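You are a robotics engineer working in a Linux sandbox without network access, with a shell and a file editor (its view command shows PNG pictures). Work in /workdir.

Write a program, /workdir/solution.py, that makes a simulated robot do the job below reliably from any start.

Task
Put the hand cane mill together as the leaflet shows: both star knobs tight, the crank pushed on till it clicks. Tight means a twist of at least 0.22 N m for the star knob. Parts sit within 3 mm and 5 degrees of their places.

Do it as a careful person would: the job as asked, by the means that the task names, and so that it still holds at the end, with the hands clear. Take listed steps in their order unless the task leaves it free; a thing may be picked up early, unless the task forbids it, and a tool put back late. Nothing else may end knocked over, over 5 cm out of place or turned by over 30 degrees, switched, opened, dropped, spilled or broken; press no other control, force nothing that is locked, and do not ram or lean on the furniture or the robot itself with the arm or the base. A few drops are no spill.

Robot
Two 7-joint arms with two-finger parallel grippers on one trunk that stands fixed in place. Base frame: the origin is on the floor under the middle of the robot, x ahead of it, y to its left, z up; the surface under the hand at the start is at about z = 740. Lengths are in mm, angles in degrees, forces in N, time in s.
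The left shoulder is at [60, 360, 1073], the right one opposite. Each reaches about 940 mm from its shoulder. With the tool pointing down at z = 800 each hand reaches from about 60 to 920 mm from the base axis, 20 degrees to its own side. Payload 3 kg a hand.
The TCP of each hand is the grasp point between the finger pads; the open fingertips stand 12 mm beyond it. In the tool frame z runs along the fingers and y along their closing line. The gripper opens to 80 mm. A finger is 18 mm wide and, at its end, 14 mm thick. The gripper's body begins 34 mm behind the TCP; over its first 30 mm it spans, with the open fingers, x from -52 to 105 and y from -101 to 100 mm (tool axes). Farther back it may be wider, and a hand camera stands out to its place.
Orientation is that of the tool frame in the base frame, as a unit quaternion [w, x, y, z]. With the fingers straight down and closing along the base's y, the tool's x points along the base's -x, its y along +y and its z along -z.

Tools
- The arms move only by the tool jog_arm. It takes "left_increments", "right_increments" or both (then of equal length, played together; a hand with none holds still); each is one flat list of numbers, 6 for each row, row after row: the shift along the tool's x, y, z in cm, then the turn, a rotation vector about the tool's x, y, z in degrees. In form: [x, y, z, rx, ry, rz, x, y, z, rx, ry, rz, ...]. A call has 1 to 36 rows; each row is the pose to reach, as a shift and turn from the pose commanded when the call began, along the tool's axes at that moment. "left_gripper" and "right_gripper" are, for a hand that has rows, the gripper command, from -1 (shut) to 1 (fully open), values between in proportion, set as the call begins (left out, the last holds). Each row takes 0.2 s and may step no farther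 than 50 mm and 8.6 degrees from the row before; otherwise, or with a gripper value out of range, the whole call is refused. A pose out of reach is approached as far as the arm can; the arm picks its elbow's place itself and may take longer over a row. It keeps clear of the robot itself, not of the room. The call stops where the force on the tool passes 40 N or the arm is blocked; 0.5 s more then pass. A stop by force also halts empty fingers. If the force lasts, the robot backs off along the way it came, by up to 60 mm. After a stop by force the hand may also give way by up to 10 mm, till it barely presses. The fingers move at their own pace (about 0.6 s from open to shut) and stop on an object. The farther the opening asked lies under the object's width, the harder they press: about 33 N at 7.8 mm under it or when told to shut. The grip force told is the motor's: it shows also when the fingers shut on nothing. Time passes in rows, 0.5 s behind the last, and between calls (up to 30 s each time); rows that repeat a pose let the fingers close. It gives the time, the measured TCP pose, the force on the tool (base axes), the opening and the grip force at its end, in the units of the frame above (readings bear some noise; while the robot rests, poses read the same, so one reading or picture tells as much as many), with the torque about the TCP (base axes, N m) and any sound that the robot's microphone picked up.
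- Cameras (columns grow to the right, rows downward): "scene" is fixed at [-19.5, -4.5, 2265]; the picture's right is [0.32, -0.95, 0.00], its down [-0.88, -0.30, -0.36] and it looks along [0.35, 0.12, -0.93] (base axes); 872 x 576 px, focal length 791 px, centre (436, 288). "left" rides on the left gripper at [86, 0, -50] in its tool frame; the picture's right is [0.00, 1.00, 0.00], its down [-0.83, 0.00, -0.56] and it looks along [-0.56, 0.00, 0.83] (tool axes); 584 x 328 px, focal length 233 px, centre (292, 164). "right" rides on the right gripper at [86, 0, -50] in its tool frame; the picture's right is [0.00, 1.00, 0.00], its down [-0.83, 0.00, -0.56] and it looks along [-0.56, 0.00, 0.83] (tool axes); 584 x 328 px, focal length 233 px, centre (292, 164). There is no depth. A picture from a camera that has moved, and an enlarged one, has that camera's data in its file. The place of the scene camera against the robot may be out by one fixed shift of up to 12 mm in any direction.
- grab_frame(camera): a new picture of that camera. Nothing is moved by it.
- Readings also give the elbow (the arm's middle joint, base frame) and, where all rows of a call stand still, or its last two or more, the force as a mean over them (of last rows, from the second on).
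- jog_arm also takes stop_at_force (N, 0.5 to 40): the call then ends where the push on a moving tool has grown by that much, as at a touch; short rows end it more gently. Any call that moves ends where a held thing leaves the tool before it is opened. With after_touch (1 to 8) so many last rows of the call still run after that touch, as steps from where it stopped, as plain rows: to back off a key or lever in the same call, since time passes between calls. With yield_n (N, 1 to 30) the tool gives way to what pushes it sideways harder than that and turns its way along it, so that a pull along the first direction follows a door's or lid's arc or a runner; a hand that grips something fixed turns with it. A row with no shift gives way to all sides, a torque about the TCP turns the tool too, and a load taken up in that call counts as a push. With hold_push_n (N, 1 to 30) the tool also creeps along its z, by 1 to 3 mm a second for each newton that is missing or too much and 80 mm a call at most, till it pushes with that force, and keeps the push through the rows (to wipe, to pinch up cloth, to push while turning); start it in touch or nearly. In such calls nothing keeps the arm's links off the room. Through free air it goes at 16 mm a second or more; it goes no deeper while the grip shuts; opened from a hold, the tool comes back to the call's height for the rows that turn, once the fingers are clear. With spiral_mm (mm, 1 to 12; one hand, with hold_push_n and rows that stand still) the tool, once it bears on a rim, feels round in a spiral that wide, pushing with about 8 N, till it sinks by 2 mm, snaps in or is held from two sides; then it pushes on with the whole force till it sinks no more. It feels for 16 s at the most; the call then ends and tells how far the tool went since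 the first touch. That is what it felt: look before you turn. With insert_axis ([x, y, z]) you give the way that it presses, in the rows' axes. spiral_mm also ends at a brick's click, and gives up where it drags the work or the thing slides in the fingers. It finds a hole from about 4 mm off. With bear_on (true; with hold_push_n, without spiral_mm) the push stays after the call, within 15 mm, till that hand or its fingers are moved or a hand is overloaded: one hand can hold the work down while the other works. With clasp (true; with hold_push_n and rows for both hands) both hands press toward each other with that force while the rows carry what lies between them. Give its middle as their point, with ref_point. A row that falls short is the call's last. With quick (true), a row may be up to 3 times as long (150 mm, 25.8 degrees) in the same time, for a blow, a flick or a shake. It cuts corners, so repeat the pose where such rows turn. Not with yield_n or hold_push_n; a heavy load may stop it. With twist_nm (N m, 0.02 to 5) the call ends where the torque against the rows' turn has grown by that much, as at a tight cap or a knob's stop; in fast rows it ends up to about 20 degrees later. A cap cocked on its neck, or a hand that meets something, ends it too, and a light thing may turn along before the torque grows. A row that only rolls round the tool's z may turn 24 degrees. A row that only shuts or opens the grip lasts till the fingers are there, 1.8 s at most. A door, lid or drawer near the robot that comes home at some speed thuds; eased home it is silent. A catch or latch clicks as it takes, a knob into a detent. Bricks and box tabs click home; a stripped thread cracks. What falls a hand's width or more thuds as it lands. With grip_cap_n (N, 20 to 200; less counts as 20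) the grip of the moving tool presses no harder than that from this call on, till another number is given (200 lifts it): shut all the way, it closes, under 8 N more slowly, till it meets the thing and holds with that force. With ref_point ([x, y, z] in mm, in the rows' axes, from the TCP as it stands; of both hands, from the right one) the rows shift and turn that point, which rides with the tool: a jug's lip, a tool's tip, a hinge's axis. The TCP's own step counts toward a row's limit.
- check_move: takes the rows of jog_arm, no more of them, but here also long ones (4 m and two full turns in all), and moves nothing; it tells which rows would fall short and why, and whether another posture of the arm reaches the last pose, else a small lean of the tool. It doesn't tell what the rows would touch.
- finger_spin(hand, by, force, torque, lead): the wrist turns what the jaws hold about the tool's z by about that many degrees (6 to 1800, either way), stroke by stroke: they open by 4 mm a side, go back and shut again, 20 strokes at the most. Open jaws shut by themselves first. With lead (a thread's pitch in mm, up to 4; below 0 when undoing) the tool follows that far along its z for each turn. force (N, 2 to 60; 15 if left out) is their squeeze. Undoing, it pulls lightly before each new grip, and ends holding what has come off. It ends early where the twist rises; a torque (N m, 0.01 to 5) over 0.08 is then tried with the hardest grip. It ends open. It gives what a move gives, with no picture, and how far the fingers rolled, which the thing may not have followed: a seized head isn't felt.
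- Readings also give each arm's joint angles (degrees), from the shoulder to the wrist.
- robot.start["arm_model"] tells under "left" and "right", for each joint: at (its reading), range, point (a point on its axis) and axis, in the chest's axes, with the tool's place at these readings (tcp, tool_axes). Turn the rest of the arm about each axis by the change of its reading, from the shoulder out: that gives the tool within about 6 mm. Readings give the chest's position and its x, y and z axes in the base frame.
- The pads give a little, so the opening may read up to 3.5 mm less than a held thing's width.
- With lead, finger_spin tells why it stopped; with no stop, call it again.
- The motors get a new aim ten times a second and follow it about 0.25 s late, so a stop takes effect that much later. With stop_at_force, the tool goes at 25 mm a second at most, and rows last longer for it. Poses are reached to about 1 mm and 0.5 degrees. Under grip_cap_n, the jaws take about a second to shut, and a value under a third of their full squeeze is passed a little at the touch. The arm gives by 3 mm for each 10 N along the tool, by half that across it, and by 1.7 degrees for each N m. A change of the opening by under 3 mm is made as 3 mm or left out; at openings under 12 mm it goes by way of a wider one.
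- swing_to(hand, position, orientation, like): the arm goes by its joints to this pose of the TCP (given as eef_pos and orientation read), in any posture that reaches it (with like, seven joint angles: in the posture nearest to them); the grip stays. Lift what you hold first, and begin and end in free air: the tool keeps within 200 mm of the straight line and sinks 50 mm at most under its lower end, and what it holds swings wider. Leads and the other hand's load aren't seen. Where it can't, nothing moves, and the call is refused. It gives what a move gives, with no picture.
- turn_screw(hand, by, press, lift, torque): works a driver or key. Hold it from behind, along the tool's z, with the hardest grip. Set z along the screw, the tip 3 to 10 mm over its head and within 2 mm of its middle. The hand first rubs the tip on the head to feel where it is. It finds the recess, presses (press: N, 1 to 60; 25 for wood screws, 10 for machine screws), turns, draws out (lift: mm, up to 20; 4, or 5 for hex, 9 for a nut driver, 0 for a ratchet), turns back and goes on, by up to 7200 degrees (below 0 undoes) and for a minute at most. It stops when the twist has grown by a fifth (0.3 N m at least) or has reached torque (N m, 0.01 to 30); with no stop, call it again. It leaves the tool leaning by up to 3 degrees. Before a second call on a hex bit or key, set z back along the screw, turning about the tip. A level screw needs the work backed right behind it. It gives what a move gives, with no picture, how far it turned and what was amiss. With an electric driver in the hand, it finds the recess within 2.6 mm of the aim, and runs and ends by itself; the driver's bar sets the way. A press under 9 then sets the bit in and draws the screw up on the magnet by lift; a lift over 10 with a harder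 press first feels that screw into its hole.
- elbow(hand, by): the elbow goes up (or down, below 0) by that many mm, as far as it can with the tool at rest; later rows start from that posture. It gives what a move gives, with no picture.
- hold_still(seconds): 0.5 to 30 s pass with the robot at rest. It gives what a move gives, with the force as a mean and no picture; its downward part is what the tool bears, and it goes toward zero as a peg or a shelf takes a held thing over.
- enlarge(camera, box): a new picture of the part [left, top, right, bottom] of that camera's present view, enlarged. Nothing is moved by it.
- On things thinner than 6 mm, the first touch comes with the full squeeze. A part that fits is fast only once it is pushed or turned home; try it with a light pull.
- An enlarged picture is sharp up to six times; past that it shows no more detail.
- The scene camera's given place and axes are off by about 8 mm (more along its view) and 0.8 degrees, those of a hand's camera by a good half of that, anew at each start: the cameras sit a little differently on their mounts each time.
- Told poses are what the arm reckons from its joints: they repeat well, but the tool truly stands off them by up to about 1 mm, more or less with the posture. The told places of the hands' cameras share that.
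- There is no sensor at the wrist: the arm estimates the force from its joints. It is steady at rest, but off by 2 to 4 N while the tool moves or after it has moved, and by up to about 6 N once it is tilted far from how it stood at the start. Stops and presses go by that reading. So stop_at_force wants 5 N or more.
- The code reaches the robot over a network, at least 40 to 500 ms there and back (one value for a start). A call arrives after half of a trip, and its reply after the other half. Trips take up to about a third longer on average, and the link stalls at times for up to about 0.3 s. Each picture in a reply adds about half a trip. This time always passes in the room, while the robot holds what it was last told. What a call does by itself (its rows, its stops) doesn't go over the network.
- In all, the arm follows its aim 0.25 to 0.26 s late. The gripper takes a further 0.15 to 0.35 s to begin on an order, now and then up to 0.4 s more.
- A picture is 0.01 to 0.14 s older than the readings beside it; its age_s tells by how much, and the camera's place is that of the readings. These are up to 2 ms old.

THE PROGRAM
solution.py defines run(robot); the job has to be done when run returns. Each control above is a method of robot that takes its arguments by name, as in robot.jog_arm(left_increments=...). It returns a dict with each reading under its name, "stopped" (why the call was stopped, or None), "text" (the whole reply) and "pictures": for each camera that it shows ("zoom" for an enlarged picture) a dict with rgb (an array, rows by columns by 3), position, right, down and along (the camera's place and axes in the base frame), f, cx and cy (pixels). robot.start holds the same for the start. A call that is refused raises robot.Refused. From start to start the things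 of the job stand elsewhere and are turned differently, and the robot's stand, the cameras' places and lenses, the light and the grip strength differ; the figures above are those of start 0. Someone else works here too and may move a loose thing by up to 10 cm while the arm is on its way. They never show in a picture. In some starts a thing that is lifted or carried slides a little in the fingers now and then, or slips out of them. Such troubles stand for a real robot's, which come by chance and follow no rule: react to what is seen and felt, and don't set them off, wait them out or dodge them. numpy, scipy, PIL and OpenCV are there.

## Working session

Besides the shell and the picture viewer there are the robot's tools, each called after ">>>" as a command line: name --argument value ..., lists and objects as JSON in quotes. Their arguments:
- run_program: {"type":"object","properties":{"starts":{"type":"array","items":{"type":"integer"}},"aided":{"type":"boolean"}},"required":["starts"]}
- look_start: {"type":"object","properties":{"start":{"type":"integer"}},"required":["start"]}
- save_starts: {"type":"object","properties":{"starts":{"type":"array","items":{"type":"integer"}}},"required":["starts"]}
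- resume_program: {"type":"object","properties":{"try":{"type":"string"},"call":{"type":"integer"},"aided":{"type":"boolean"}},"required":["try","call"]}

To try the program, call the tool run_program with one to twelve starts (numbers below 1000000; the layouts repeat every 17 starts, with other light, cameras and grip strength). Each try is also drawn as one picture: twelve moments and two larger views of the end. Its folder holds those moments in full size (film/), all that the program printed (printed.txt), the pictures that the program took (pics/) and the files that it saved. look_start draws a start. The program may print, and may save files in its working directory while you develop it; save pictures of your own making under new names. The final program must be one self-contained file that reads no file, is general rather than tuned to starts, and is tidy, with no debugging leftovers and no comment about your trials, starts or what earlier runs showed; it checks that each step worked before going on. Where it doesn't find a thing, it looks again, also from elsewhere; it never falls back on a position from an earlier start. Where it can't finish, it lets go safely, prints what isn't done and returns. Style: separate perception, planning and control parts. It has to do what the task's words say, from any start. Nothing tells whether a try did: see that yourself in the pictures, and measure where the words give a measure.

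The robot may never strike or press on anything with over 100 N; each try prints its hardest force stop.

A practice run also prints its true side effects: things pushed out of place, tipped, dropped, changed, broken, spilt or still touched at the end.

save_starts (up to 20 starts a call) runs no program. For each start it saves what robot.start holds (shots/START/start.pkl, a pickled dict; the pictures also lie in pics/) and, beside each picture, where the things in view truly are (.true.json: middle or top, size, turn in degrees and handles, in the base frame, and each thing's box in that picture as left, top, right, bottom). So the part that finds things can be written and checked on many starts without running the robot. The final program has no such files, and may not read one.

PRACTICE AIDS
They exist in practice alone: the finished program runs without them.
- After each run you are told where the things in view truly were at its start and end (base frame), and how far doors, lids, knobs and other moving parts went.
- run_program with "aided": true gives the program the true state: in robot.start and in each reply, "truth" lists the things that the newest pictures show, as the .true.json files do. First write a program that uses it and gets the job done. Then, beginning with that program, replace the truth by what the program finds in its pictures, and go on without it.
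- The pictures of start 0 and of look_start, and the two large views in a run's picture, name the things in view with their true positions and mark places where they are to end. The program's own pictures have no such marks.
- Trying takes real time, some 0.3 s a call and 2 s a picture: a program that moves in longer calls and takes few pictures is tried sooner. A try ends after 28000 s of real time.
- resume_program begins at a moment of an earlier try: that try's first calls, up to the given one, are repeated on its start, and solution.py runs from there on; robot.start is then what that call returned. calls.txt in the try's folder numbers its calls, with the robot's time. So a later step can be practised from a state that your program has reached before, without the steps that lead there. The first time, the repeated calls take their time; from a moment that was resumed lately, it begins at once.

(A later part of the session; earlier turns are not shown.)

View /workdir/view/a.jpg

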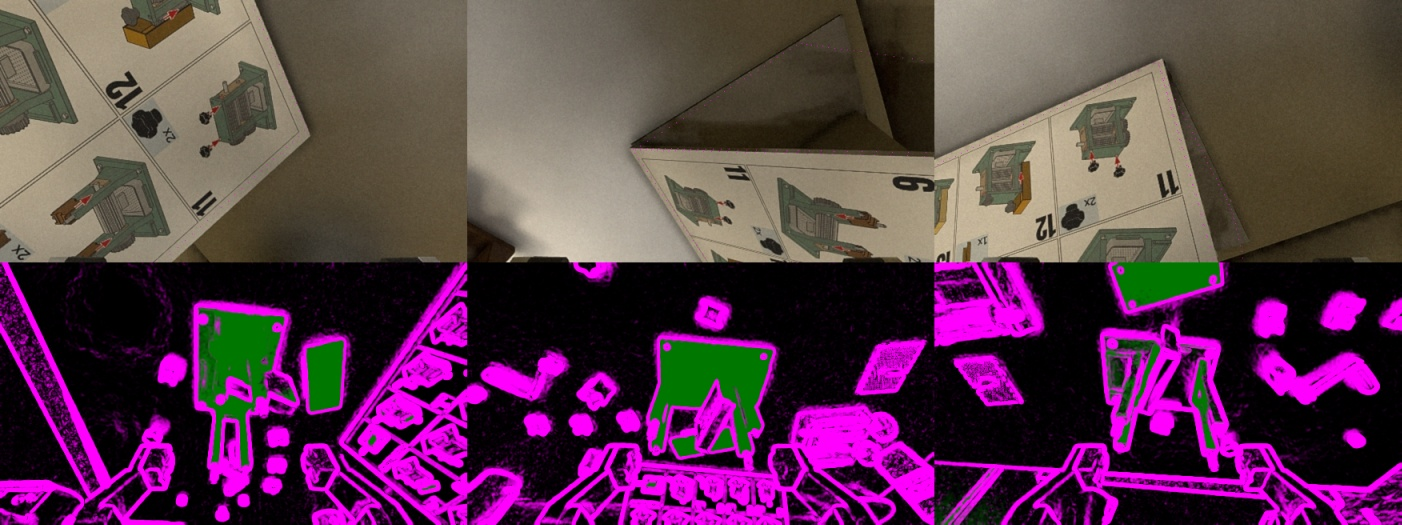

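```bash
cd /workdir && wc -l src/*.py && cat src/00_head.py src/10_shapes.py
```

```text
   231 src/00_head.py
   208 src/10_shapes.py
   255 src/20_view.py
   179 src/30_search.py
   234 src/35_scene.py
   164 src/40_steps.py
   429 src/45_plan.py
   162 src/60_arm.py
   382 src/70_job.py
  2244 total
"""Puts the hand cane mill together with two arms, in the order of the leaflet.

Geometry    rigid poses, and the parts and the hand as unions of convex pieces
Perception  finds those shapes in pictures by their edges and colours
Planning    arm postures, grips and ways that touch nothing
Control     motion, touch and grip of one arm
Job         the steps of the leaflet, each checked before the next

Lengths are in mm and angles in degrees. A pose is a 4 x 4 matrix.
"""
import itertools
import re
from contextlib import suppress
from dataclasses import dataclass, replace
from functools import cached_property, lru_cache

import cv2
import numpy as np
from scipy.ndimage import median_filter
from scipy.optimize import linear_sum_assignment
from scipy.spatial import ConvexHull, cKDTree
from scipy.spatial.transform import Rotation

# =============================================================================
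# Geometry
# =============================================================================

TABLE = 740.0


def shift(x=0.0, y=0.0, z=0.0):
    pose = np.eye(4)
    pose[:3, 3] = x, y, z
    return pose


def screw(six):
    """The pose given by a shift and a rotation vector."""
    pose = shift(*six[:3])
    pose[:3, :3] = cv2.Rodrigues(np.radians(np.asarray(six[3:], float)))[0]
    return pose


def unscrew(pose):
    return np.r_[pose[:3, 3], Rotation.from_matrix(pose[:3, :3]).as_rotvec(degrees=True)]


def turn(x=0.0, y=0.0, z=0.0):
    return screw([0, 0, 0, x, y, z])


def inverse(pose):
    return np.linalg.inv(pose)


def apply(pose, points):
    return np.asarray(points, float) @ pose[:3, :3].T + pose[:3, 3]


def pose_from_axes(position, axes):
    pose = shift(*position)
    left, _, right = np.linalg.svd(np.transpose(axes))
    pose[:3, :3] = left @ right
    return pose


def blend(first, second, share):
    return first @ screw(unscrew(inverse(first) @ second) * share)


def apart(first, second):
    """Distance and angle between two poses."""
    six = unscrew(inverse(first) @ second)
    return np.linalg.norm(six[:3]), np.linalg.norm(six[3:])


def heading(pose):
    return np.degrees(np.arctan2(pose[1, 0], pose[0, 0]))


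def unit(vectors):
    return vectors / np.maximum(np.linalg.norm(vectors, axis=-1, keepdims=True), 1e-9)


def tipped(up):
    """The least turn that points a direction upward."""
    return turn(*Rotation.align_vectors([(0, 0, 1)], [up])[0].as_rotvec(degrees=True))


DOWN = turn(y=180)
BALL = unit(np.array([corner for corner in itertools.product((-1, 0, 1), repeat=3) if any(corner)], float))


class Piece:
    """The convex hull of some corners, with the tint of its surface."""

    def __init__(self, corners, tint=None):
        self.corners = np.asarray(corners, float)
        self.tint = tint

    def moved(self, pose):
        return Piece(apply(pose, self.corners), self.tint)

    @cached_property
    def hull(self):
        return ConvexHull(self.corners)

    @cached_property
    def planes(self):
        return np.unique(self.hull.equations.round(5), axis=0)

    def edges(self):
        """Each edge as the numbers of its corners and the normals of its two faces."""
        normals, faces = self.hull.equations[:, :3], self.hull.simplices
        for face, neighbours in enumerate(self.hull.neighbors):
            for k, other in enumerate(neighbours):
                if other > face and normals[face] @ normals[other] < 0.99999:
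                    yield faces[face, k - 1], faces[face, k - 2], normals[face], normals[other]


def box(x, y, z, tint=None):
    """A box from a range along each axis; a single number is a half width."""
    return Piece(list(itertools.product(*[(-r, r) if np.isscalar(r) else r for r in (x, y, z)])), tint)


def lathe(profile, tint=None, at=(0, 0), sides=24):
    """A round piece about an upright axis, from pairs of radius and height."""
    angles = (np.arange(sides) + 0.5) * 2 * np.pi / sides
    return Piece([(at[0] + r * np.cos(a), at[1] + r * np.sin(a), z) for r, z in profile for a in angles], tint)


def rod(radius, low, high, tint=None, at=(0, 0)):
    return lathe([(radius, low), (radius, high)], tint, at)


def loft(sections, tint=None):
    """A piece through level rectangles, each given as ranges in x and y and a height."""
    return Piece(np.vstack([box(x, y, (z,)).corners for x, y, z in sections]), tint)


class Shape:
    """A rigid union of convex pieces, with points along its edges and on its skin."""

    def __init__(self, pieces, spacing=1.5):
        self.pieces = list(pieces)
        self.spacing = spacing
        self.corners = np.vstack([piece.corners for piece in self.pieces])
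        self.middle = (self.corners.min(0) + self.corners.max(0)) / 2
        self.radius = np.linalg.norm(self.corners - self.middle, axis=1).max()
        self.planes = np.vstack([piece.planes for piece in self.pieces]).astype(np.float32)
        self.firsts = np.cumsum([0] + [len(piece.planes) for piece in self.pieces[:-1]])

    def heights(self, points):
        return np.asarray(points, np.float32) @ self.planes[:, :3].T + self.planes[:, 3]

    def clearance(self, points):
        """How far, at least, each point lies outside the shape; below zero inside it."""
        return np.maximum.reduceat(self.heights(points), self.firsts, axis=1).min(axis=1)

    def hides(self, points, eye, margin):
        """Whether the shape, grown by the margin, lies between each point and the eye."""
        here, there = self.heights(points) - margin, self.heights(eye) - margin
        with np.errstate(divide="ignore", invalid="ignore"):
            crossing = here / (here - there)
        enter = np.where(here > 0, np.where(there > 0, 2, crossing), 0)
        leave = np.where((there > 0) & (here <= 0), crossing, 1)
        return (np.maximum.reduceat(enter, self.firsts, axis=1)
                < np.minimum.reduceat(leave, self.firsts, axis=1)).any(axis=1)

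    @cached_property
    def edges(self):
        """Points on the outer edges: place, direction and the normals on both sides."""
        rows = []
        for piece in self.pieces:
            for i, j, first, second in piece.edges():
                start, span = piece.corners[i], piece.corners[j] - piece.corners[i]
                count = max(1, round(np.linalg.norm(span) / self.spacing))
                rows += [(start + span * (k + 0.5) / count, span, first, second) for k in range(count)]
        place, span, first, second = np.transpose(rows, (1, 0, 2))
        outer = np.ones(len(place), bool)
        for normal in (first, second, unit(first + second)):
            outer &= self.clearance(place + 0.3 * normal) > 0.1
        return place[outer], unit(span[outer]), first[outer], second[outer]

    @cached_property
    def skin(self):
        """Points spread over the outer faces: place, normal and tint."""
        chance = np.random.default_rng(0)
        places, normals, tints = [], [], []
        for piece in self.pieces:
            faces = piece.corners[piece.hull.simplices]
            areas = np.linalg.norm(np.cross(faces[:, 1] - faces[:, 0], faces[:, 2] - faces[:, 0]), axis=1) / 2
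            count = int(areas.sum() / (2 * self.spacing) ** 2) + 1
            chosen = chance.choice(len(faces), count, p=areas / areas.sum())
            places.append(np.einsum("nk,nkd->nd", chance.dirichlet([1, 1, 1], count), faces[chosen]))
            normals.append(piece.hull.equations[chosen, :3])
            tints += [piece.tint or ""] * count
        places, normals = np.vstack(places), np.vstack(normals)
        outer = self.clearance(places + 0.3 * normals) > 0.1
        return places[outer], normals[outer], np.array(tints)[outer]

    @cached_property
    def wires(self):
        return np.vstack([self.corners, self.edges[0]])

    @cached_property
    def cloud(self):
        return cKDTree(np.vstack([self.wires, self.skin[0]]))

    def bottom(self, pose):
        return apply(pose, self.corners)[:, 2].min()

    def grounded(self, pose):
        """A pose raised or lowered till the shape just touches height zero."""
        return shift(z=-self.bottom(pose)) @ pose

    def least_clearance(self, points, enough):
        low, high = self.corners.min(0) - enough, self.corners.max(0) + enough
        near = points[((points > low) & (points < high)).all(axis=1)]
        return min(float(self.clearance(near).min()), enough) if len(near) else enough


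def room(shape, pose, solids, enough=12.0):
    """The least gap between a shape and some others, counted only up to what is enough."""
    least = enough
    for other, place in solids:
        relative = inverse(pose) @ place
        if shape.clearance(apply(relative, [other.middle]))[0] < other.radius + least:
            least = shape.least_clearance(apply(relative, other.wires), least)
            least = other.least_clearance(apply(inverse(relative), shape.wires), least)
    return least


# The mill's axes: the origin is on the table midway between the uprights, y runs
# along the rollers towards the gears and z is up.
SIDES = (-1, 1)
UPRIGHT = 58.5
STUD = 21.35
POCKET = 93.8
PLATE = 10.0
PAN_LEDGE = 12.0
POST_TOP = 155.0
STUD_TOP = 179.5
LONG_SHAFT = 100.0
PITCH = 1.25


def frame_shape():
    pieces = [loft([(70.2, (-80.1, 117.6), 0), (70.2, (-80.1, 117.6), 6.1), (66.3, (-76.2, 113.7), PLATE)], "green")]
    for side in SIDES:
        thick = side * UPRIGHT + np.array([-7.8, 7.8])
        pieces.append(loft([(44.5, thick, PLATE), (28.8, thick, 51.8)], "green"))
        for post in SIDES:
            wide, narrow = (post * np.array([inner, 28.8]) for inner in (13.9, 15.5))
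            top, tip = (STUD_TOP, 3.0) if post == side else (164.4, 2.5)
            pieces += [loft([(wide, thick, 51.8), (wide, thick, 150.9), (narrow, thick, POST_TOP)], "green"),
                       lathe([(3.8, POST_TOP), (3.8, top - 2), (tip, top)], at=(post * STUD, side * UPRIGHT), sides=16),
                       lathe([(5.2, PLATE), (5.2, 12)], at=(post * 58.5, 17.2 + side * 83.7), sides=12)]
        pieces += [box((side * 57.05, side * 61.4), 29.9, (PLATE, 15), "green"),
                   box((side * 37.3, side * 41.2), (72.1, 115.5), (PLATE, 16.3), "green"),
                   box(41.2, (POCKET + side * 17.15, POCKET + side * 21.7), (PLATE, 16.3), "green")]
    return Shape(pieces, 2.5)


def pan_shape():
    outer = np.array([(43.3, 50.4), (41.9, 53.6), (38.7, 55), (-38.7, 55), (-41.9, 53.6), (-43.3, 50.4)])
    outer = np.vstack([outer, -outer])
    rings = [(outer, 0), (outer, 22), (outer * [0.97, 0.976], 23.5), (outer * [0.936, 0.95], 22), (outer * [0.936, 0.95], 0)]
    walls = [Piece([(*ring[k - j], z) for ring, z in rings for j in (0, 1)]) for k in range(len(outer))]
    ledges = [box(40, (side * 46, side * 52.5), (2, PAN_LEDGE)) for side in SIDES]
    return Shape([box(41, 53, (0, 2)), *walls, *ledges], 2.5)


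def block_shape(height, top_groove, bottom_groove, pin=False):
    angles = np.linspace(0, np.pi, 7)
    across, deep = 6.5 * np.cos(angles), 6.5 * np.sin(angles)
    pieces = [Piece([(12.5 * end, across[j], z) for end in SIDES for j in (k, k + 1)
                     for z in (deep[j] * bottom_groove, height - deep[j] * top_groove)], "brass") for k in range(6)]
    for side in SIDES:
        pieces.append(box(12.5, (side * 6.5, side * 13), (0, height), "brass"))
        pieces += [box((end * 8.75, end * 12.5), (side * 13, side * 19), (0, height), "brass") for end in SIDES]
    if pin:
        pieces.append(lathe([(4, height), (4, 28), (2.7, 30)], "brass", sides=16))
    return Shape(pieces, 1.2)


def roller_shape(shaft):
    pieces = [rod(21.8, -44, 44), rod(5.8, 44, 80.2), rod(25.5, 80.2, 93.5, "black"),
              lathe([(5.8, -44), (5.8, 2 - shaft), (4.8, -shaft)])]
    return Shape([piece.moved(turn(x=-90)) for piece in pieces], 2.0)


def bridge_shape():
    hole_rims = [rod(4.7, 9, 10.15, at=(i * UPRIGHT, j * STUD)) for i in SIDES for j in SIDES]
    return Shape([box(69, 29, (0, 10), "green"), *hole_rims], 2.0)


def knob_shape():
    outline = [(0, 0), (12.5, 7.2), (16.4, 3.7), (18, 1.4)]
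    levels = [(0.88, 13), (1, 16.6), (1, 24.6), (0.86, 28)]
    lobe = Piece([(x * size, y * size * side, z) for x, y in outline for side in SIDES for size, z in levels], "black")
    return Shape([rod(9.1, 0, 13, "black"), *[lobe.moved(turn(z=30 + 60 * k)) for k in range(6)]], 1.2)


def cover_shape():
    walls = [box(15.7, (side * 33.8, side * 35.65), (0, 143), "yellow") for side in SIDES]
    return Shape([box((-15.7, -13.9), 35.65, (0, 143), "yellow"), box(15.7, 35.65, (141, 143), "yellow"), *walls], 2.5)


def crank_shape():
    pieces = [rod(12, 0, 24), rod(7.5, -0.15, 1), box((0, 98), 7, (16.6, 23.4)),
              lathe([(8.3, 24), (11.4, 32.6), (11.4, 88.4), (8.8, 94.5)], "wood", at=(88.7, 0))]
    return Shape([piece.moved(turn(x=90)) for piece in pieces])


def rack_shape():
    cheeks = [box(62, (side * 52.4, side * 64.1), (4, 37.5), "wood") for side in SIDES]
    return Shape([box(68, 69.7, (0, 4), "wood"), *cheeks], 3.0)


def leaflet_shape():
    prop = Piece([(x, 209 * side, z) for x, z in ((3, 0), (150, 0), (150, 254)) for side in SIDES])
    return Shape([box((0, 297), 210, (-2, 0), "print").moved(turn(y=-60)), prop], 6.0)


@dataclass(frozen=True, eq=False)
class Kind:
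    """A sort of thing. It looks the same after a turn of one period about its upright and, if reversible,
    upside down. It is laid out at a level over the table; on the table it can lie in any of its tilts.
    A match found by searching has to beat the score that chance can give its outline."""
    name: str
    shape: Shape
    tint: str
    count: int = 1
    period: float = 180.0
    reversible: bool = False
    level: float = 0.0
    tilts: tuple = (turn(),)
    chance: float = 0.3

    @cached_property
    def patch(self):
        """The middle and the radius of the part that has the tint."""
        places, _, tints = self.shape.skin
        places = places[tints == (self.tint or "")]
        return places.mean(0), 1.2 * np.sqrt(places.var(0).sum())

    @cached_property
    def rests(self):
        """Its poses on a level at height zero, from the right way up to upside down."""
        return [self.shape.grounded(tilt) for tilt in self.tilts]

    @cached_property
    def lies(self):
        """Its poses at any level, beginning with the one in which it is laid out."""
        return [shift(z=self.level)] * (self.level > 0) + self.rests

    def twins(self, pose):
        """The poses in which it is just the same as in this one."""
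        ways_up = [pose] + [pose @ self.shape.grounded(DOWN)] * self.reversible
        return [way_up @ turn(z=angle) for way_up in ways_up for angle in np.arange(0, 360, max(self.period, 15))]

    def span(self, pose):
        """The turn about the vertical after which it looks the same, in this pose."""
        return self.period if abs(pose[2, 2]) > 0.99 else 360


ROUND = 1.0
ON_ITS_SIDES = (turn(), turn(y=90), turn(x=90))
FRAME = Kind("frame", frame_shape(), "green", period=360, chance=0.22)
PAN = Kind("juice pan", pan_shape(), None, tilts=(*ON_ITS_SIDES, DOWN), chance=0.35)
SIEVE = Kind("pulp sieve", Shape([box(38.2, 50.2, (0, 2.8)), box(17, 2.4, (2.8, 20.7))], 2.0), None,
             tilts=(turn(), turn(x=159.5)), chance=0.35)
LOW_BLOCK = Kind("low bearing block", block_shape(17.8, True, False), "brass", 2, tilts=(*ON_ITS_SIDES, DOWN), chance=0.4)
TALL_BLOCK = replace(LOW_BLOCK, name="tall bearing block", shape=block_shape(49, True, True), reversible=True, tilts=ON_ITS_SIDES)
PINNED_BLOCK = replace(LOW_BLOCK, name="pinned bearing block", shape=block_shape(17.8, False, True, pin=True),
                       tilts=(*ON_ITS_SIDES, turn(y=130), turn(x=143)))
SHORT_ROLLER = Kind("short roller", roller_shape(74), "black", period=360, level=35.8, tilts=(turn(x=1.7),), chance=0.22)
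LONG_ROLLER = replace(SHORT_ROLLER, name="long roller", shape=roller_shape(LONG_SHAFT))
BUFFER = Kind("rubber buffer", Shape([lathe([(9.6, 0), (11, 2), (11, 14), (9.6, 16)], "red")], 1.0), "red", 2, ROUND,
              reversible=True, tilts=(turn(), turn(y=90)))
BRIDGE = Kind("bridge plate", bridge_shape(), "green", reversible=True, level=14)
KNOB = Kind("star knob", knob_shape(), "black", 2, 60, tilts=(turn(), turn(y=64), turn(y=90), DOWN))
COVER = Kind("gear cover", cover_shape(), "yellow", period=360, tilts=(*ON_ITS_SIDES, turn(y=-90), turn(x=-90), DOWN),
             chance=0.25)
CRANK = Kind("crank", crank_shape(), "wood", period=360, tilts=(turn(-2.2, 1.4), turn(-2.2, -1.4) @ DOWN))
RACK = Kind("roller rack", rack_shape(), "wood", chance=0.22)
LEAFLET = Kind("leaflet", leaflet_shape(), "print", period=360, chance=0.2)
STAND = Kind("bridge stand", Shape([box(46, 29, (0, 14), "wood")], 3.0), "wood")


@dataclass(eq=False)
class Thing:
    """A thing of some kind. Its score tells how well it matched the pictures, and its evidence also how much
    of them it explained. A doubtful thing has to be looked at from several sides before it is taken."""
    kind: Kind
    pose: np.ndarray
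    score: float = 0.0
    evidence: float = 0.0
    loose: bool = True
    doubtful: bool = False

    @property
    def convinces(self):
        return self.score > self.kind.chance

    @property
    def solid(self):
        return self.kind.shape, self.pose

    @property
    def middle(self):
        return apply(self.pose, self.kind.shape.middle)

    @property
    def spot(self):
        return apply(self.pose, self.kind.patch[0])


@lru_cache(maxsize=200)
def fingers_shape(opening):
    """The fingers in the tool's axes."""
    pieces = []
    for side in SIDES:
        def span(inner, outer):
            return side * (opening / 2 + np.array([inner, outer]))
        pieces += [loft([(8.8, layer, -5.2), (8.8, layer, 9.5), (6.5, layer, 12)]) for layer in (span(0, 9.5), span(9.5, 14.5))]
        pieces += [loft([(9, span(7.9, 15.5), -5.2), (10.5, span(18, 26), -23)]), box(10.5, span(12, 26), (-34, -23))]
    return Shape(pieces, 1.0)


HAND_BODY = Shape([loft([(20, 100, -34), (29, 100, -60), (29, 100, -107)]), box((73, 106), 12, (-83, -50)),
                   loft([((20, 40), 5, -98), ((20, 30), 5, -90), ((74, 84), 5, -70)]), box((-52, -29), 16, (-80, -45)),
                   lathe([(44.5, -107), (44.5, -260)], sides=12), box(30, (-88, 100), (-146, -107))])


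@lru_cache(maxsize=None)
def hand_shape(opening):
    return Shape(fingers_shape(opening).pieces + HAND_BODY.pieces, 3.0)
```

```bash
cd /workdir && cat src/20_view.py src/30_search.py
```

```text
# =============================================================================
# Perception
# =============================================================================


def sample(image, pixels):
    pixels = np.asarray(pixels, np.float32)
    return cv2.remap(image, pixels[..., 0], pixels[..., 1], cv2.INTER_LINEAR)


def ramp(values, low, high):
    return np.clip((values - low) / (high - low), 0, 1)


def edge_strength(steep, askew=0.0):
    """From 0 for the grain of a picture to 1 for a strong edge that runs the expected way."""
    return steep ** 4 / (steep ** 4 + (2.5 * askew) ** 4 + 2.5 ** 4) * np.sqrt(steep / (steep + 6))


def thinned(indices, most):
    return indices[np.linspace(0, len(indices) - 1, min(most, len(indices))).astype(int)]


# Each tint from a pixel's redness, yellowness and darkness.
TINTS = {
    "green": lambda r, y, d: ramp(-r, 0.12, 0.28) * ramp(y, -0.1, 0.05),
    "red": lambda r, y, d: ramp(r - 1.5 * y, 0.25, 0.45),
    "yellow": lambda r, y, d: ramp(y - 2 * r, 0.2, 0.45) * ramp(r, 0.08, 0.18),
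    "brass": lambda r, y, d: ramp(r, 0.1, 0.2) * ramp(y, 0.2, 0.35) * ramp(y - r, 0, 0.15),
    "wood": lambda r, y, d: ramp(r, 0.12, 0.22) * ramp(y, 0.12, 0.22) * ramp(abs(y - r), 0.35, 0.15),
    "black": lambda r, y, d: ramp(d, 0.3, 0.55) * ramp(abs(r) + abs(y), 0.5, 0.3),
}
BEARINGS = 8


def in_sight(eye, points, shape, pose, others):
    """Which points of a shape neither that shape nor the others hide from an eye."""
    seen = np.ones(len(points), bool)
    blockers = [(blocker, place, 0.7) for blocker, place in others if place is not pose]
    for blocker, place, margin in [(shape, pose, 0.01), *blockers]:
        offset = apply(place, blocker.middle) - eye
        near = seen & (np.linalg.norm(np.cross(unit(points - eye), offset), axis=1) < blocker.radius + 1)
        if near.any():
            back = inverse(place)
            seen[near] = ~blocker.hides(apply(back, points[near]), apply(back, eye), margin)
    return seen


def share_in_sight(eye, thing, others):
    """How much of what an eye could see of a thing the others leave free."""
    places, normals, _ = thing.kind.shape.skin
    points = apply(thing.pose, (places + 0.2 * normals)[thinned(np.arange(len(places)), 150)])
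    return in_sight(eye, points, *thing.solid, others).sum() / (in_sight(eye, points, *thing.solid, ()).sum() + 1)


class View:
    """A picture with the pose and the clarity of its camera, and the shapes known to stand in its way."""

    def __init__(self, picture, correction=shift(), clarity=1.0, blockers=()):
        self.rgb = np.asarray(picture["rgb"])
        self.told = pose_from_axes(picture["position"], [picture[k] for k in ("right", "down", "along")])
        self.pose = self.told @ correction
        self.focal = picture["f"]
        self.centre = np.array([picture["cx"], picture["cy"]]) - 0.5
        self.size = np.array(self.rgb.shape[1::-1])
        self.clarity = clarity
        self.blockers = list(blockers)

    @property
    def eye(self):
        return self.pose[:3, 3]

    def is_overhead(self):
        """Whether the camera looks down on the table steeply enough to see between things and past the arms."""
        return unit(self.eye - (560, 130, TABLE))[2] > 0.87

    def project(self, points):
        local = apply(inverse(self.pose), points)
        return local[..., :2] / np.maximum(local[..., 2:], 1.0) * self.focal + self.centre

    def shows(self, pixels, border=3):
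        return ((pixels > border) & (pixels < self.size - 1 - border)).all(axis=-1)

    def on_level(self, pixels, height):
        """The points at a given height that these pixels show."""
        flat = (np.asarray(pixels, float) - self.centre) / self.focal
        rays = flat @ self.pose[:3, :2].T + self.pose[:3, 2]
        return self.eye + rays * (height - self.eye[2]) / np.minimum(rays[..., 2:], -1e-3)

    @cached_property
    def ground(self):
        """The point at the table's height that each pixel shows."""
        return self.on_level(np.stack(np.meshgrid(*map(np.arange, self.size)), -1), TABLE)

    def scale(self, points):
        """Pixels to the millimetre at these points."""
        return self.focal / np.maximum((points - self.eye) @ self.pose[:3, 2], 1.0)

    @cached_property
    def slopes(self):
        """Slopes of brightness and of two colour contrasts along x and y, in units of the grain."""
        root = np.sqrt(self.rgb.astype(np.float32) + 4)
        mix = np.float32([[0.3, 0.5, 0.2], [0.8, -0.8, 0], [0.35, 0.35, -0.7]])
        channels = cv2.GaussianBlur(root @ mix.T / root.mean(), (0, 0), 0.9)
        across, down = (cv2.Scharr(channels, -1, *order, scale=1 / 32) for order in ((1, 0), (0, 1)))
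        grain = np.percentile(np.hypot(across, down)[::3, ::3], 40, axis=(0, 1))
        grain = np.hypot(grain, 0.0015).astype(np.float32)
        return across / grain, down / grain

    @cached_property
    def hues(self):
        rgb = cv2.GaussianBlur(self.rgb.astype(np.float32), (0, 0), 1.0)
        red, green, blue = cv2.split(np.log(rgb + np.median(rgb[::4, ::4]) / 18 + 0.5))
        coarse = cv2.resize(green, None, fx=1 / 16, fy=1 / 16, interpolation=cv2.INTER_AREA)
        around = np.maximum(median_filter(coarse, 9), np.median(coarse) - 0.15)
        return red - green, green - blue, cv2.resize(around, tuple(self.size)) - green

    def tinted(self, tint):
        """How much each pixel has of a tint. Print shows not by its colour but by its many edges."""
        if tint == "print":
            return ramp(cv2.blur(self.edges, (17, 17)), 0.25, 0.6)
        return TINTS[tint](*self.hues)

    @cached_property
    def bearings(self):
        """For each direction, a picture of the edges that run that way, from 0 to 255."""
        across, down = self.slopes
        xx, yy, xy = (cv2.blur(np.einsum("ijk,ijk->ij", a, b), (3, 3))
                      for a, b in ((across, across), (down, down), (across, down)))
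        clear = np.hypot(xx - yy, 2 * xy) + 1e-6
        strength = 255 * edge_strength(np.sqrt(clear)) / clear ** 2
        angles = np.arange(BEARINGS, dtype=np.float32) * np.float32(2 * np.pi / BEARINGS)
        return [(strength * np.maximum((xx - yy) * np.cos(a) + 2 * xy * np.sin(a), 0) ** 2).astype(np.uint8) for a in angles]

    @cached_property
    def edges(self):
        return np.max(self.bearings, axis=0) / np.float32(100)

    def silhouette(self, solids, tint=...):
        """The pixels that these shapes cover, or only those that show a given tint."""
        mask = np.zeros(self.size[::-1], np.uint8)
        pieces = [(apply(pose, piece.corners), piece.tint) for shape, pose in solids for piece in shape.pieces]
        for corners, own in sorted(pieces, key=lambda piece: -np.linalg.norm(piece[0].mean(0) - self.eye)):
            if ((corners - self.eye) @ self.pose[:3, 2]).min() > 5:
                hull = cv2.convexHull(np.round(self.project(corners) * 8).astype(np.int32))
                cv2.fillConvexPoly(mask, hull, int(tint in (..., own)), shift=3)
        return mask

    @cached_property
    def hidden(self):
        return self.silhouette(self.blockers)

    def unhidden(self, points, shape, pose, others):
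        """Which points of a shape are in the picture with nothing known in front of them."""
        return self.shows(self.project(points)) & in_sight(self.eye, points, shape, pose, [*self.blockers, *others])

    def outline(self, shape, pose, others=(), most=1500):
        """The visible edge points of a shape: places, pixels and unit normals in the picture."""
        place, along, first, second = shape.edges
        sight = apply(inverse(pose), self.eye) - place
        front, back = (first * sight).sum(1) > 0, (second * sight).sum(1) > 0
        drawn = np.flatnonzero((front != back) | (front & ((first * second).sum(1) < 0.6)))
        drawn = thinned(drawn[self.shows(self.project(apply(pose, place[drawn])))], most)
        lifted = place[drawn] + 0.2 * unit(first[drawn] + second[drawn])
        drawn = drawn[self.unhidden(apply(pose, lifted), shape, pose, others)]
        points = apply(pose, place[drawn])
        pixels = self.project(points)
        tangents = self.project(points + along[drawn] @ pose[:3, :3].T) - pixels
        broadside = np.linalg.norm(tangents, axis=1) > 0.25 * self.scale(points)
        return points[broadside], pixels[broadside], unit(tangents[broadside])[:, ::-1] * [1, -1]

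    def face(self, shape, pose, tint, others=(), most=40):
        """Visible points of a shape's skin that have a tint."""
        places, normals, tints = shape.skin
        facing = (normals * unit(apply(inverse(pose), self.eye) - places)).sum(1) > 0.3
        chosen = thinned(np.flatnonzero(facing & (tints == tint)), most)
        points = apply(pose, places[chosen] + 0.2 * normals[chosen])
        return points[self.unhidden(points, shape, pose, others)]


class EdgeMatch:
    """The edges of a picture that lie near the visible edges of a shape."""

    def __init__(self, view, shape, pose, reach, others=()):
        self.view = view
        self.points, pixels, normals = view.outline(shape, pose, others)
        self.scale = view.scale(self.points)
        flat = (pixels - view.centre) / view.focal
        self.pull = np.c_[normals, -(normals * flat).sum(1)] @ view.pose[:3, :3].T
        self.gaps = self.strengths = np.zeros((len(pixels), 1))
        if len(pixels):
            self._find_peaks(pixels, normals, int(np.clip(reach * self.scale.max(), 3, 60)) + 2)

    def _find_peaks(self, pixels, normals, span):
        steps = np.arange(-span, span + 1)
        lines = pixels[:, None] + steps[:, None] * normals[:, None]
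        tangents = (normals[:, ::-1] * [1, -1])[:, None]
        across, down = (sum(sample(slope, lines + k * tangents) for k in (-2, 0, 2)) / 3 for slope in self.view.slopes)
        nx, ny = normals.astype(np.float32).T[:, :, None, None]
        steep = np.linalg.norm(across * nx + down * ny, axis=2)
        askew = np.linalg.norm(across * ny - down * nx, axis=2)[:, 1:-1]
        before, here, after = steep[:, :-2], steep[:, 1:-1], steep[:, 2:]
        strength = edge_strength(here, askew) * ((here >= before) & (here > after))
        gaps = steps[1:-1] + np.clip((after - before) / (2 * np.maximum(2 * here - before - after, 1e-6)), -1, 1)
        best = np.argsort(-strength, axis=1)[:, :6]
        self.strengths = np.take_along_axis(strength, best, 1)
        self.gaps = np.take_along_axis(gaps, best, 1) / self.scale[:, None]

    def levers(self, pose):
        """How far each edge point moves across its edge for a small screw in the axes of a pose."""
        pull = self.pull @ pose[:3, :3]
        return np.c_[pull, np.radians(np.cross(apply(inverse(pose), self.points), pull))]

    def vote(self, moved, spread):
        """The gap that each point has to close and the weight of that, after it has moved so far."""
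        spread = np.hypot(spread, 0.5 / self.scale)
        odds = self.strengths * np.exp(-0.5 * ((self.gaps - moved[:, None]) / spread[:, None]) ** 2)
        total = odds.sum(1)
        return (odds * self.gaps).sum(1) / (total + 1e-9), total / (total + 0.25) / spread ** 2 / (6 + len(total) / 25)

    def agreement(self):
        """For each point, how well an edge of the picture lies on it, from 0 to 1."""
        spread = np.hypot(0.4, 0.7 / self.scale)[:, None]
        return (self.strengths * np.exp(-0.5 * (self.gaps / spread) ** 2)).max(1) / self.view.clarity


def settle(matches, levers, offset, slack, reach):
    """The step of some parameters that lays the edges on the pictures', held back by their slack."""
    step = np.zeros(len(slack))
    for spread in np.geomspace(max(reach / 2, 0.25), max(reach / 6, 0.2), 8):
        stiffness, force = np.diag(slack ** -2.0), -offset / slack ** 2
        for match, lever in zip(matches, levers):
            gap, weight = match.vote(lever @ step, spread)
            stiffness += lever.T @ (lever * weight[:, None])
            force += lever.T @ (gap * weight)
        step = np.linalg.solve(stiffness, force)
    return step


def narrowing(reach):
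    return [reach / 2 ** k for k in range(5) if reach / 2 ** k > 0.9] + [0.6]


def fit(views, shape, guess, slack, reach, others=(), axes=None):
    """The pose near a guess at which a shape's edges lie on those of the views.

    The slack tells how far the guess may be out along and about its own axes, or the ones given."""
    first = axes = guess if axes is None else axes
    within = inverse(axes) @ guess
    for now in narrowing(reach):
        matches = [EdgeMatch(view, shape, axes @ within, now, others) for view in views]
        levers = [match.levers(axes) for match in matches]
        axes = axes @ screw(settle(matches, levers, unscrew(inverse(first) @ axes), np.array(slack, float), now))
    return axes @ within


FAIR_MATCH, SHARP_MATCH = 0.22, 0.6
FIXED = 0.001


def grown(mask, pixels):
    side = 2 * int(round(pixels)) + 1
    return cv2.dilate(mask, np.ones((side, side), np.uint8))


def tint_score(view, kind, pose, others=()):
    """The share of a thing's picture that has its tint, less the share of its surroundings that has."""
    free = view.silhouette([*view.blockers, *others]) == 0
    whole, inside = (view.silhouette([(kind.shape, pose)], tint) for tint in (..., kind.tint))
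    margin = min(2 + 4 * view.scale(pose[:3, 3]), 20)
    tinted = view.tinted(kind.tint)
    columns, rows = np.round(view.project(view.face(kind.shape, pose, kind.tint, others, 150))).astype(int).T
    inner, outer = tinted[rows, columns], tinted[free & (grown(inside, margin) > grown(whole, 1))]
    return (inner.sum() + 2) / (len(inner) + 3) - outer.sum() / (len(outer) + 0.1 * inside.sum() + 5)


def rated(views, kind, pose, others=()):
    """A thing at a pose, rated by how well the views agree with it. A roller counts as not rolled."""
    if kind in (SHORT_ROLLER, LONG_ROLLER):
        pose = pose @ turn(y=np.degrees(np.arctan2(pose[2, 0], pose[2, 2])))
    agreement = np.concatenate([EdgeMatch(view, kind.shape, pose, 1, others).agreement() for view in views])
    score = agreement.sum() / (len(agreement) + 5)
    if kind.tint:
        score *= ramp(np.mean([tint_score(view, kind, pose, others) for view in views]), -0.3, 0.9)
    return Thing(kind, pose, score, len(agreement) * score ** 1.7)


def bare_table(view, frame):
    """The pixels of bare table top round the frame: the plain grey stretches that come near it."""
    redness, yellowness, _ = view.hues
    rough = (cv2.blur(view.edges, (3, 3)) > 0.7) | (abs(redness) > 0.18) | (abs(yellowness) > 0.35)
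    offsets = abs(apply(inverse(frame.pose), view.ground))[..., :2]
    around, near = ((offsets < limits).all(-1) for limits in ((470, 800), (240, 480)))
    _, labels = cv2.connectedComponents(np.uint8(around > grown(rough | view.hidden, 3)), connectivity=4)
    return np.isin(labels, np.unique(labels[near])) & (labels > 0)


def table_top(view, frame, bare):
    """The space over and under the table, which stands square with the frame."""
    x, y, _ = apply(inverse(frame.pose), view.ground[bare]).T
    return Shape([box((x.min(), x.max()), (y.min(), y.max()), 1000).moved(frame.pose)])


def strangers(view, table, bare, known):
    """The room that unknown things on the table may take up."""
    explained = grown(np.uint8(bare), 3) | grown(view.silhouette(known), 8) | grown(view.hidden, 14)
    rest = (table.clearance(view.ground.reshape(-1, 3)) < 0).reshape(bare.shape) > explained
    least = np.ones([int(38 * view.scale(table.middle))] * 2, np.uint8)
    count, labels = cv2.connectedComponents(cv2.morphologyEx(np.uint8(rest), cv2.MORPH_OPEN, least))
    outlines = [cv2.convexHull(cv2.findNonZero(np.uint8(labels == label)))[:, 0] for label in range(1, count)]
    return [(Shape([Piece(np.vstack([view.on_level(outline, TABLE + z) for z in (0, 120)]))], 6.0), np.eye(4))
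            for outline in outlines]


def blobs(views, kind, others, table, heights, most):
    """Points where the views have a patch of a kind's size and tint, or of edges, that the others don't explain."""
    radius = kind.patch[1]
    step = max(radius / 6, 3)
    ground = np.stack(np.meshgrid(np.arange(150, 1250, step), np.arange(-900, 1000, step), TABLE, indexing="ij"), -1)[:, :, 0]
    signs = []
    for view in views:
        sign = view.tinted(kind.tint) if kind.tint else view.edges
        sign = sign * (grown(view.silhouette([*view.blockers, *others]), 3) == 0)
        signs.append(cv2.GaussianBlur(sign, (0, 0), np.clip(view.scale(ground).min() * step / 2, 0.5, 4)))
    layers = []
    for height in heights:
        flat = np.mean([sample(sign, view.project(ground + (0, 0, height))) for sign, view in zip(signs, views)], axis=0)
        layers.append(cv2.GaussianBlur(flat, (0, 0), 0.6 * radius / step) - cv2.GaussianBlur(flat, (0, 0), 1.5 * radius / step))
    contrast = np.max(layers, axis=0)
    ground[..., 2] += np.take(heights, np.argmax(layers, axis=0))
    peaks = (contrast == grown(contrast, radius / step / 1.5)) & (contrast > 0.04)
    spots = ground[peaks][np.argsort(-contrast[peaks])]
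    return spots[table.clearance(spots) < -min(0.7 * radius, 45)][:most]


def sweep(view, kind, poses, radius, step, others=(), most=3):
    """The likeliest few of some poses, each tried at all level shifts within a radius."""
    across = np.arange(-(radius // step), radius // step + 1) * step
    shifts = np.array([(x, y, 0) for x in across for y in across if np.hypot(x, y) <= radius])
    blur = np.clip(step * view.scale(poses[0][:3, 3]), 1, 16)
    bearings = np.array([cv2.GaussianBlur(grown(edges, blur / 2), (0, 0), blur / 2) for edges in view.bearings])
    tinted = view.tinted(kind.tint) if kind.tint else None

    def cells(points):
        pixels = np.clip(np.round(view.project(points + shifts[:, None])).astype(int), 0, view.size - 1)
        return pixels[..., 1], pixels[..., 0]

    tried = []
    for pose in poses:
        points, _, normals = view.outline(kind.shape, pose, others, 160)
        bearing = np.round(np.arctan2(normals[:, 1], normals[:, 0]) / np.pi * BEARINGS).astype(int) % BEARINGS
        scores = bearings[(bearing, *cells(points))].sum(1) / 255 / (len(points) + 5)
        if kind.tint:
            face = view.face(kind.shape, pose, kind.tint, others)
            scores += 0.4 * tinted[cells(face)].sum(1) / (len(face) + 1)
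        tried += [(scores[k], shift(*shifts[k]) @ pose) for k in np.argsort(-scores)[:3]]
    chosen = []
    for _, pose in sorted(tried, key=lambda entry: -entry[0]):
        if len(chosen) < most and all(displacement(kind.shape, pose, other) > 2.5 * step for other in chosen):
            chosen.append(pose)
    return chosen


def displacement(shape, first, second):
    """How far the corner that moves most goes between two poses."""
    return np.linalg.norm(apply(first, shape.corners) - apply(second, shape.corners), axis=1).max()


def standing_slack(level, angle=10):
    return [level, level, FIXED, FIXED, FIXED, angle]


def best(things):
    return max(things, key=lambda thing: thing.evidence)


def search(views, kind, guess, radius, span=360, others=(), free=False):
    """The best match for a thing within a radius of a guess and a span of turns about the vertical.
    Unless it is free, it keeps the height and the tilt of the guess."""
    spot, span = apply(guess, kind.patch[0]), min(span, kind.span(guess))
    step = max(kind.shape.radius / 18, 1.5 / views[-1].scale(spot), 1.5)
    farthest = np.linalg.norm((apply(guess, kind.shape.corners) - spot)[:, :2], axis=1).max()
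    count = int(np.radians(span) * farthest / step / 3)
    poses = [shift(*spot) @ turn(z=k * span / (2 * count + 1)) @ shift(*-spot) @ guess for k in range(-count, count + 1)]
    slack, reach = ([8, 8, 8, 15, 15, 15], 4 * step) if free else (standing_slack(3 * step, min(span, 10)), 2 * step)
    fitted = [fit(views, kind.shape, pose, slack, reach, others, shift(*apply(pose, kind.shape.middle)))
              for pose in sweep(views[-1], kind, poses, radius, step, others)]
    return best(rated(views, kind, pose, others) for pose in fitted)


def recognise(views, kind, spot, lies, others):
    """Matches for a thing that lies over the table in each of some ways, where the last view shows a spot."""
    for lie in lies:
        middle = apply(lie, kind.patch[0])
        guess = shift(*views[-1].on_level(views[-1].project(spot), TABLE + middle[2]) - middle) @ lie
        yield search(views, kind, guess, 6 + 0.4 * kind.patch[1], others=others)


def recognise_askew(views, kind, spot, others):
    """Matches for a thing at a spot that may lie on or against something, from views of several sides."""
    for tilt in (*kind.rests, *map(tipped, BALL)):
        guess = shift(*spot - apply(tilt, kind.patch[0])) @ tilt
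        yield search(views, kind, guess, 6 + 0.3 * kind.patch[1], others=others, free=True)


def reconsider(views, seen, kinds, others):
    """A match, unless the views clearly favour one of its likes at the same place or itself turned round."""
    middle = seen.kind.shape.middle
    turned = [seen.pose @ shift(*middle) @ turn(*half_turn) @ shift(*-middle) for half_turn in 180 * np.eye(3)]
    rival = best([rated(views, kind, seen.pose, others) for kind in kinds]
                 + [rated(views, seen.kind, pose, others) for pose in turned])
    return rival if rival.evidence > 1.08 * seen.evidence else seen


def survey(camera, overview, wanted, known, table, tumbled=False):
    """Finds things of the wanted kinds, which may look alike, each at a spot of its own."""
    others = [thing.solid for thing in known]
    kinds = list(dict.fromkeys(wanted))
    first, rows = kinds[0], []
    height, spacing = apply(first.lies[0], first.patch[0])[2], max(first.patch[1], 22)
    for spot in blobs([overview], first, others, table, [height], len(wanted) + 10):
        view = camera.close_up(overview, spot, 2 * max(kind.shape.radius for kind in kinds))
        found = {kind: best(recognise([view], kind, spot, kind.lies if tumbled else kind.lies[:1], others)) for kind in kinds}
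        row = [replace(found[kind]) for kind in wanted]
        rivals = [other for other in rows if np.linalg.norm(best(row).spot - best(other).spot) < spacing]
        if best(row).convinces and all(best(row).evidence > best(other).evidence for other in rivals):
            rows = [other for other in rows if other not in rivals] + [row]
        if first.tint and sum(best(row).score > 1.3 * first.chance for row in rows) >= len(wanted):
            break
    if not rows:
        return []
    pairs = linear_sum_assignment([[np.log1p(thing.evidence) for thing in row] for row in rows], maximize=True)
    return [rows[i][j] for i, j in zip(*pairs) if rows[i][j].convinces]
```

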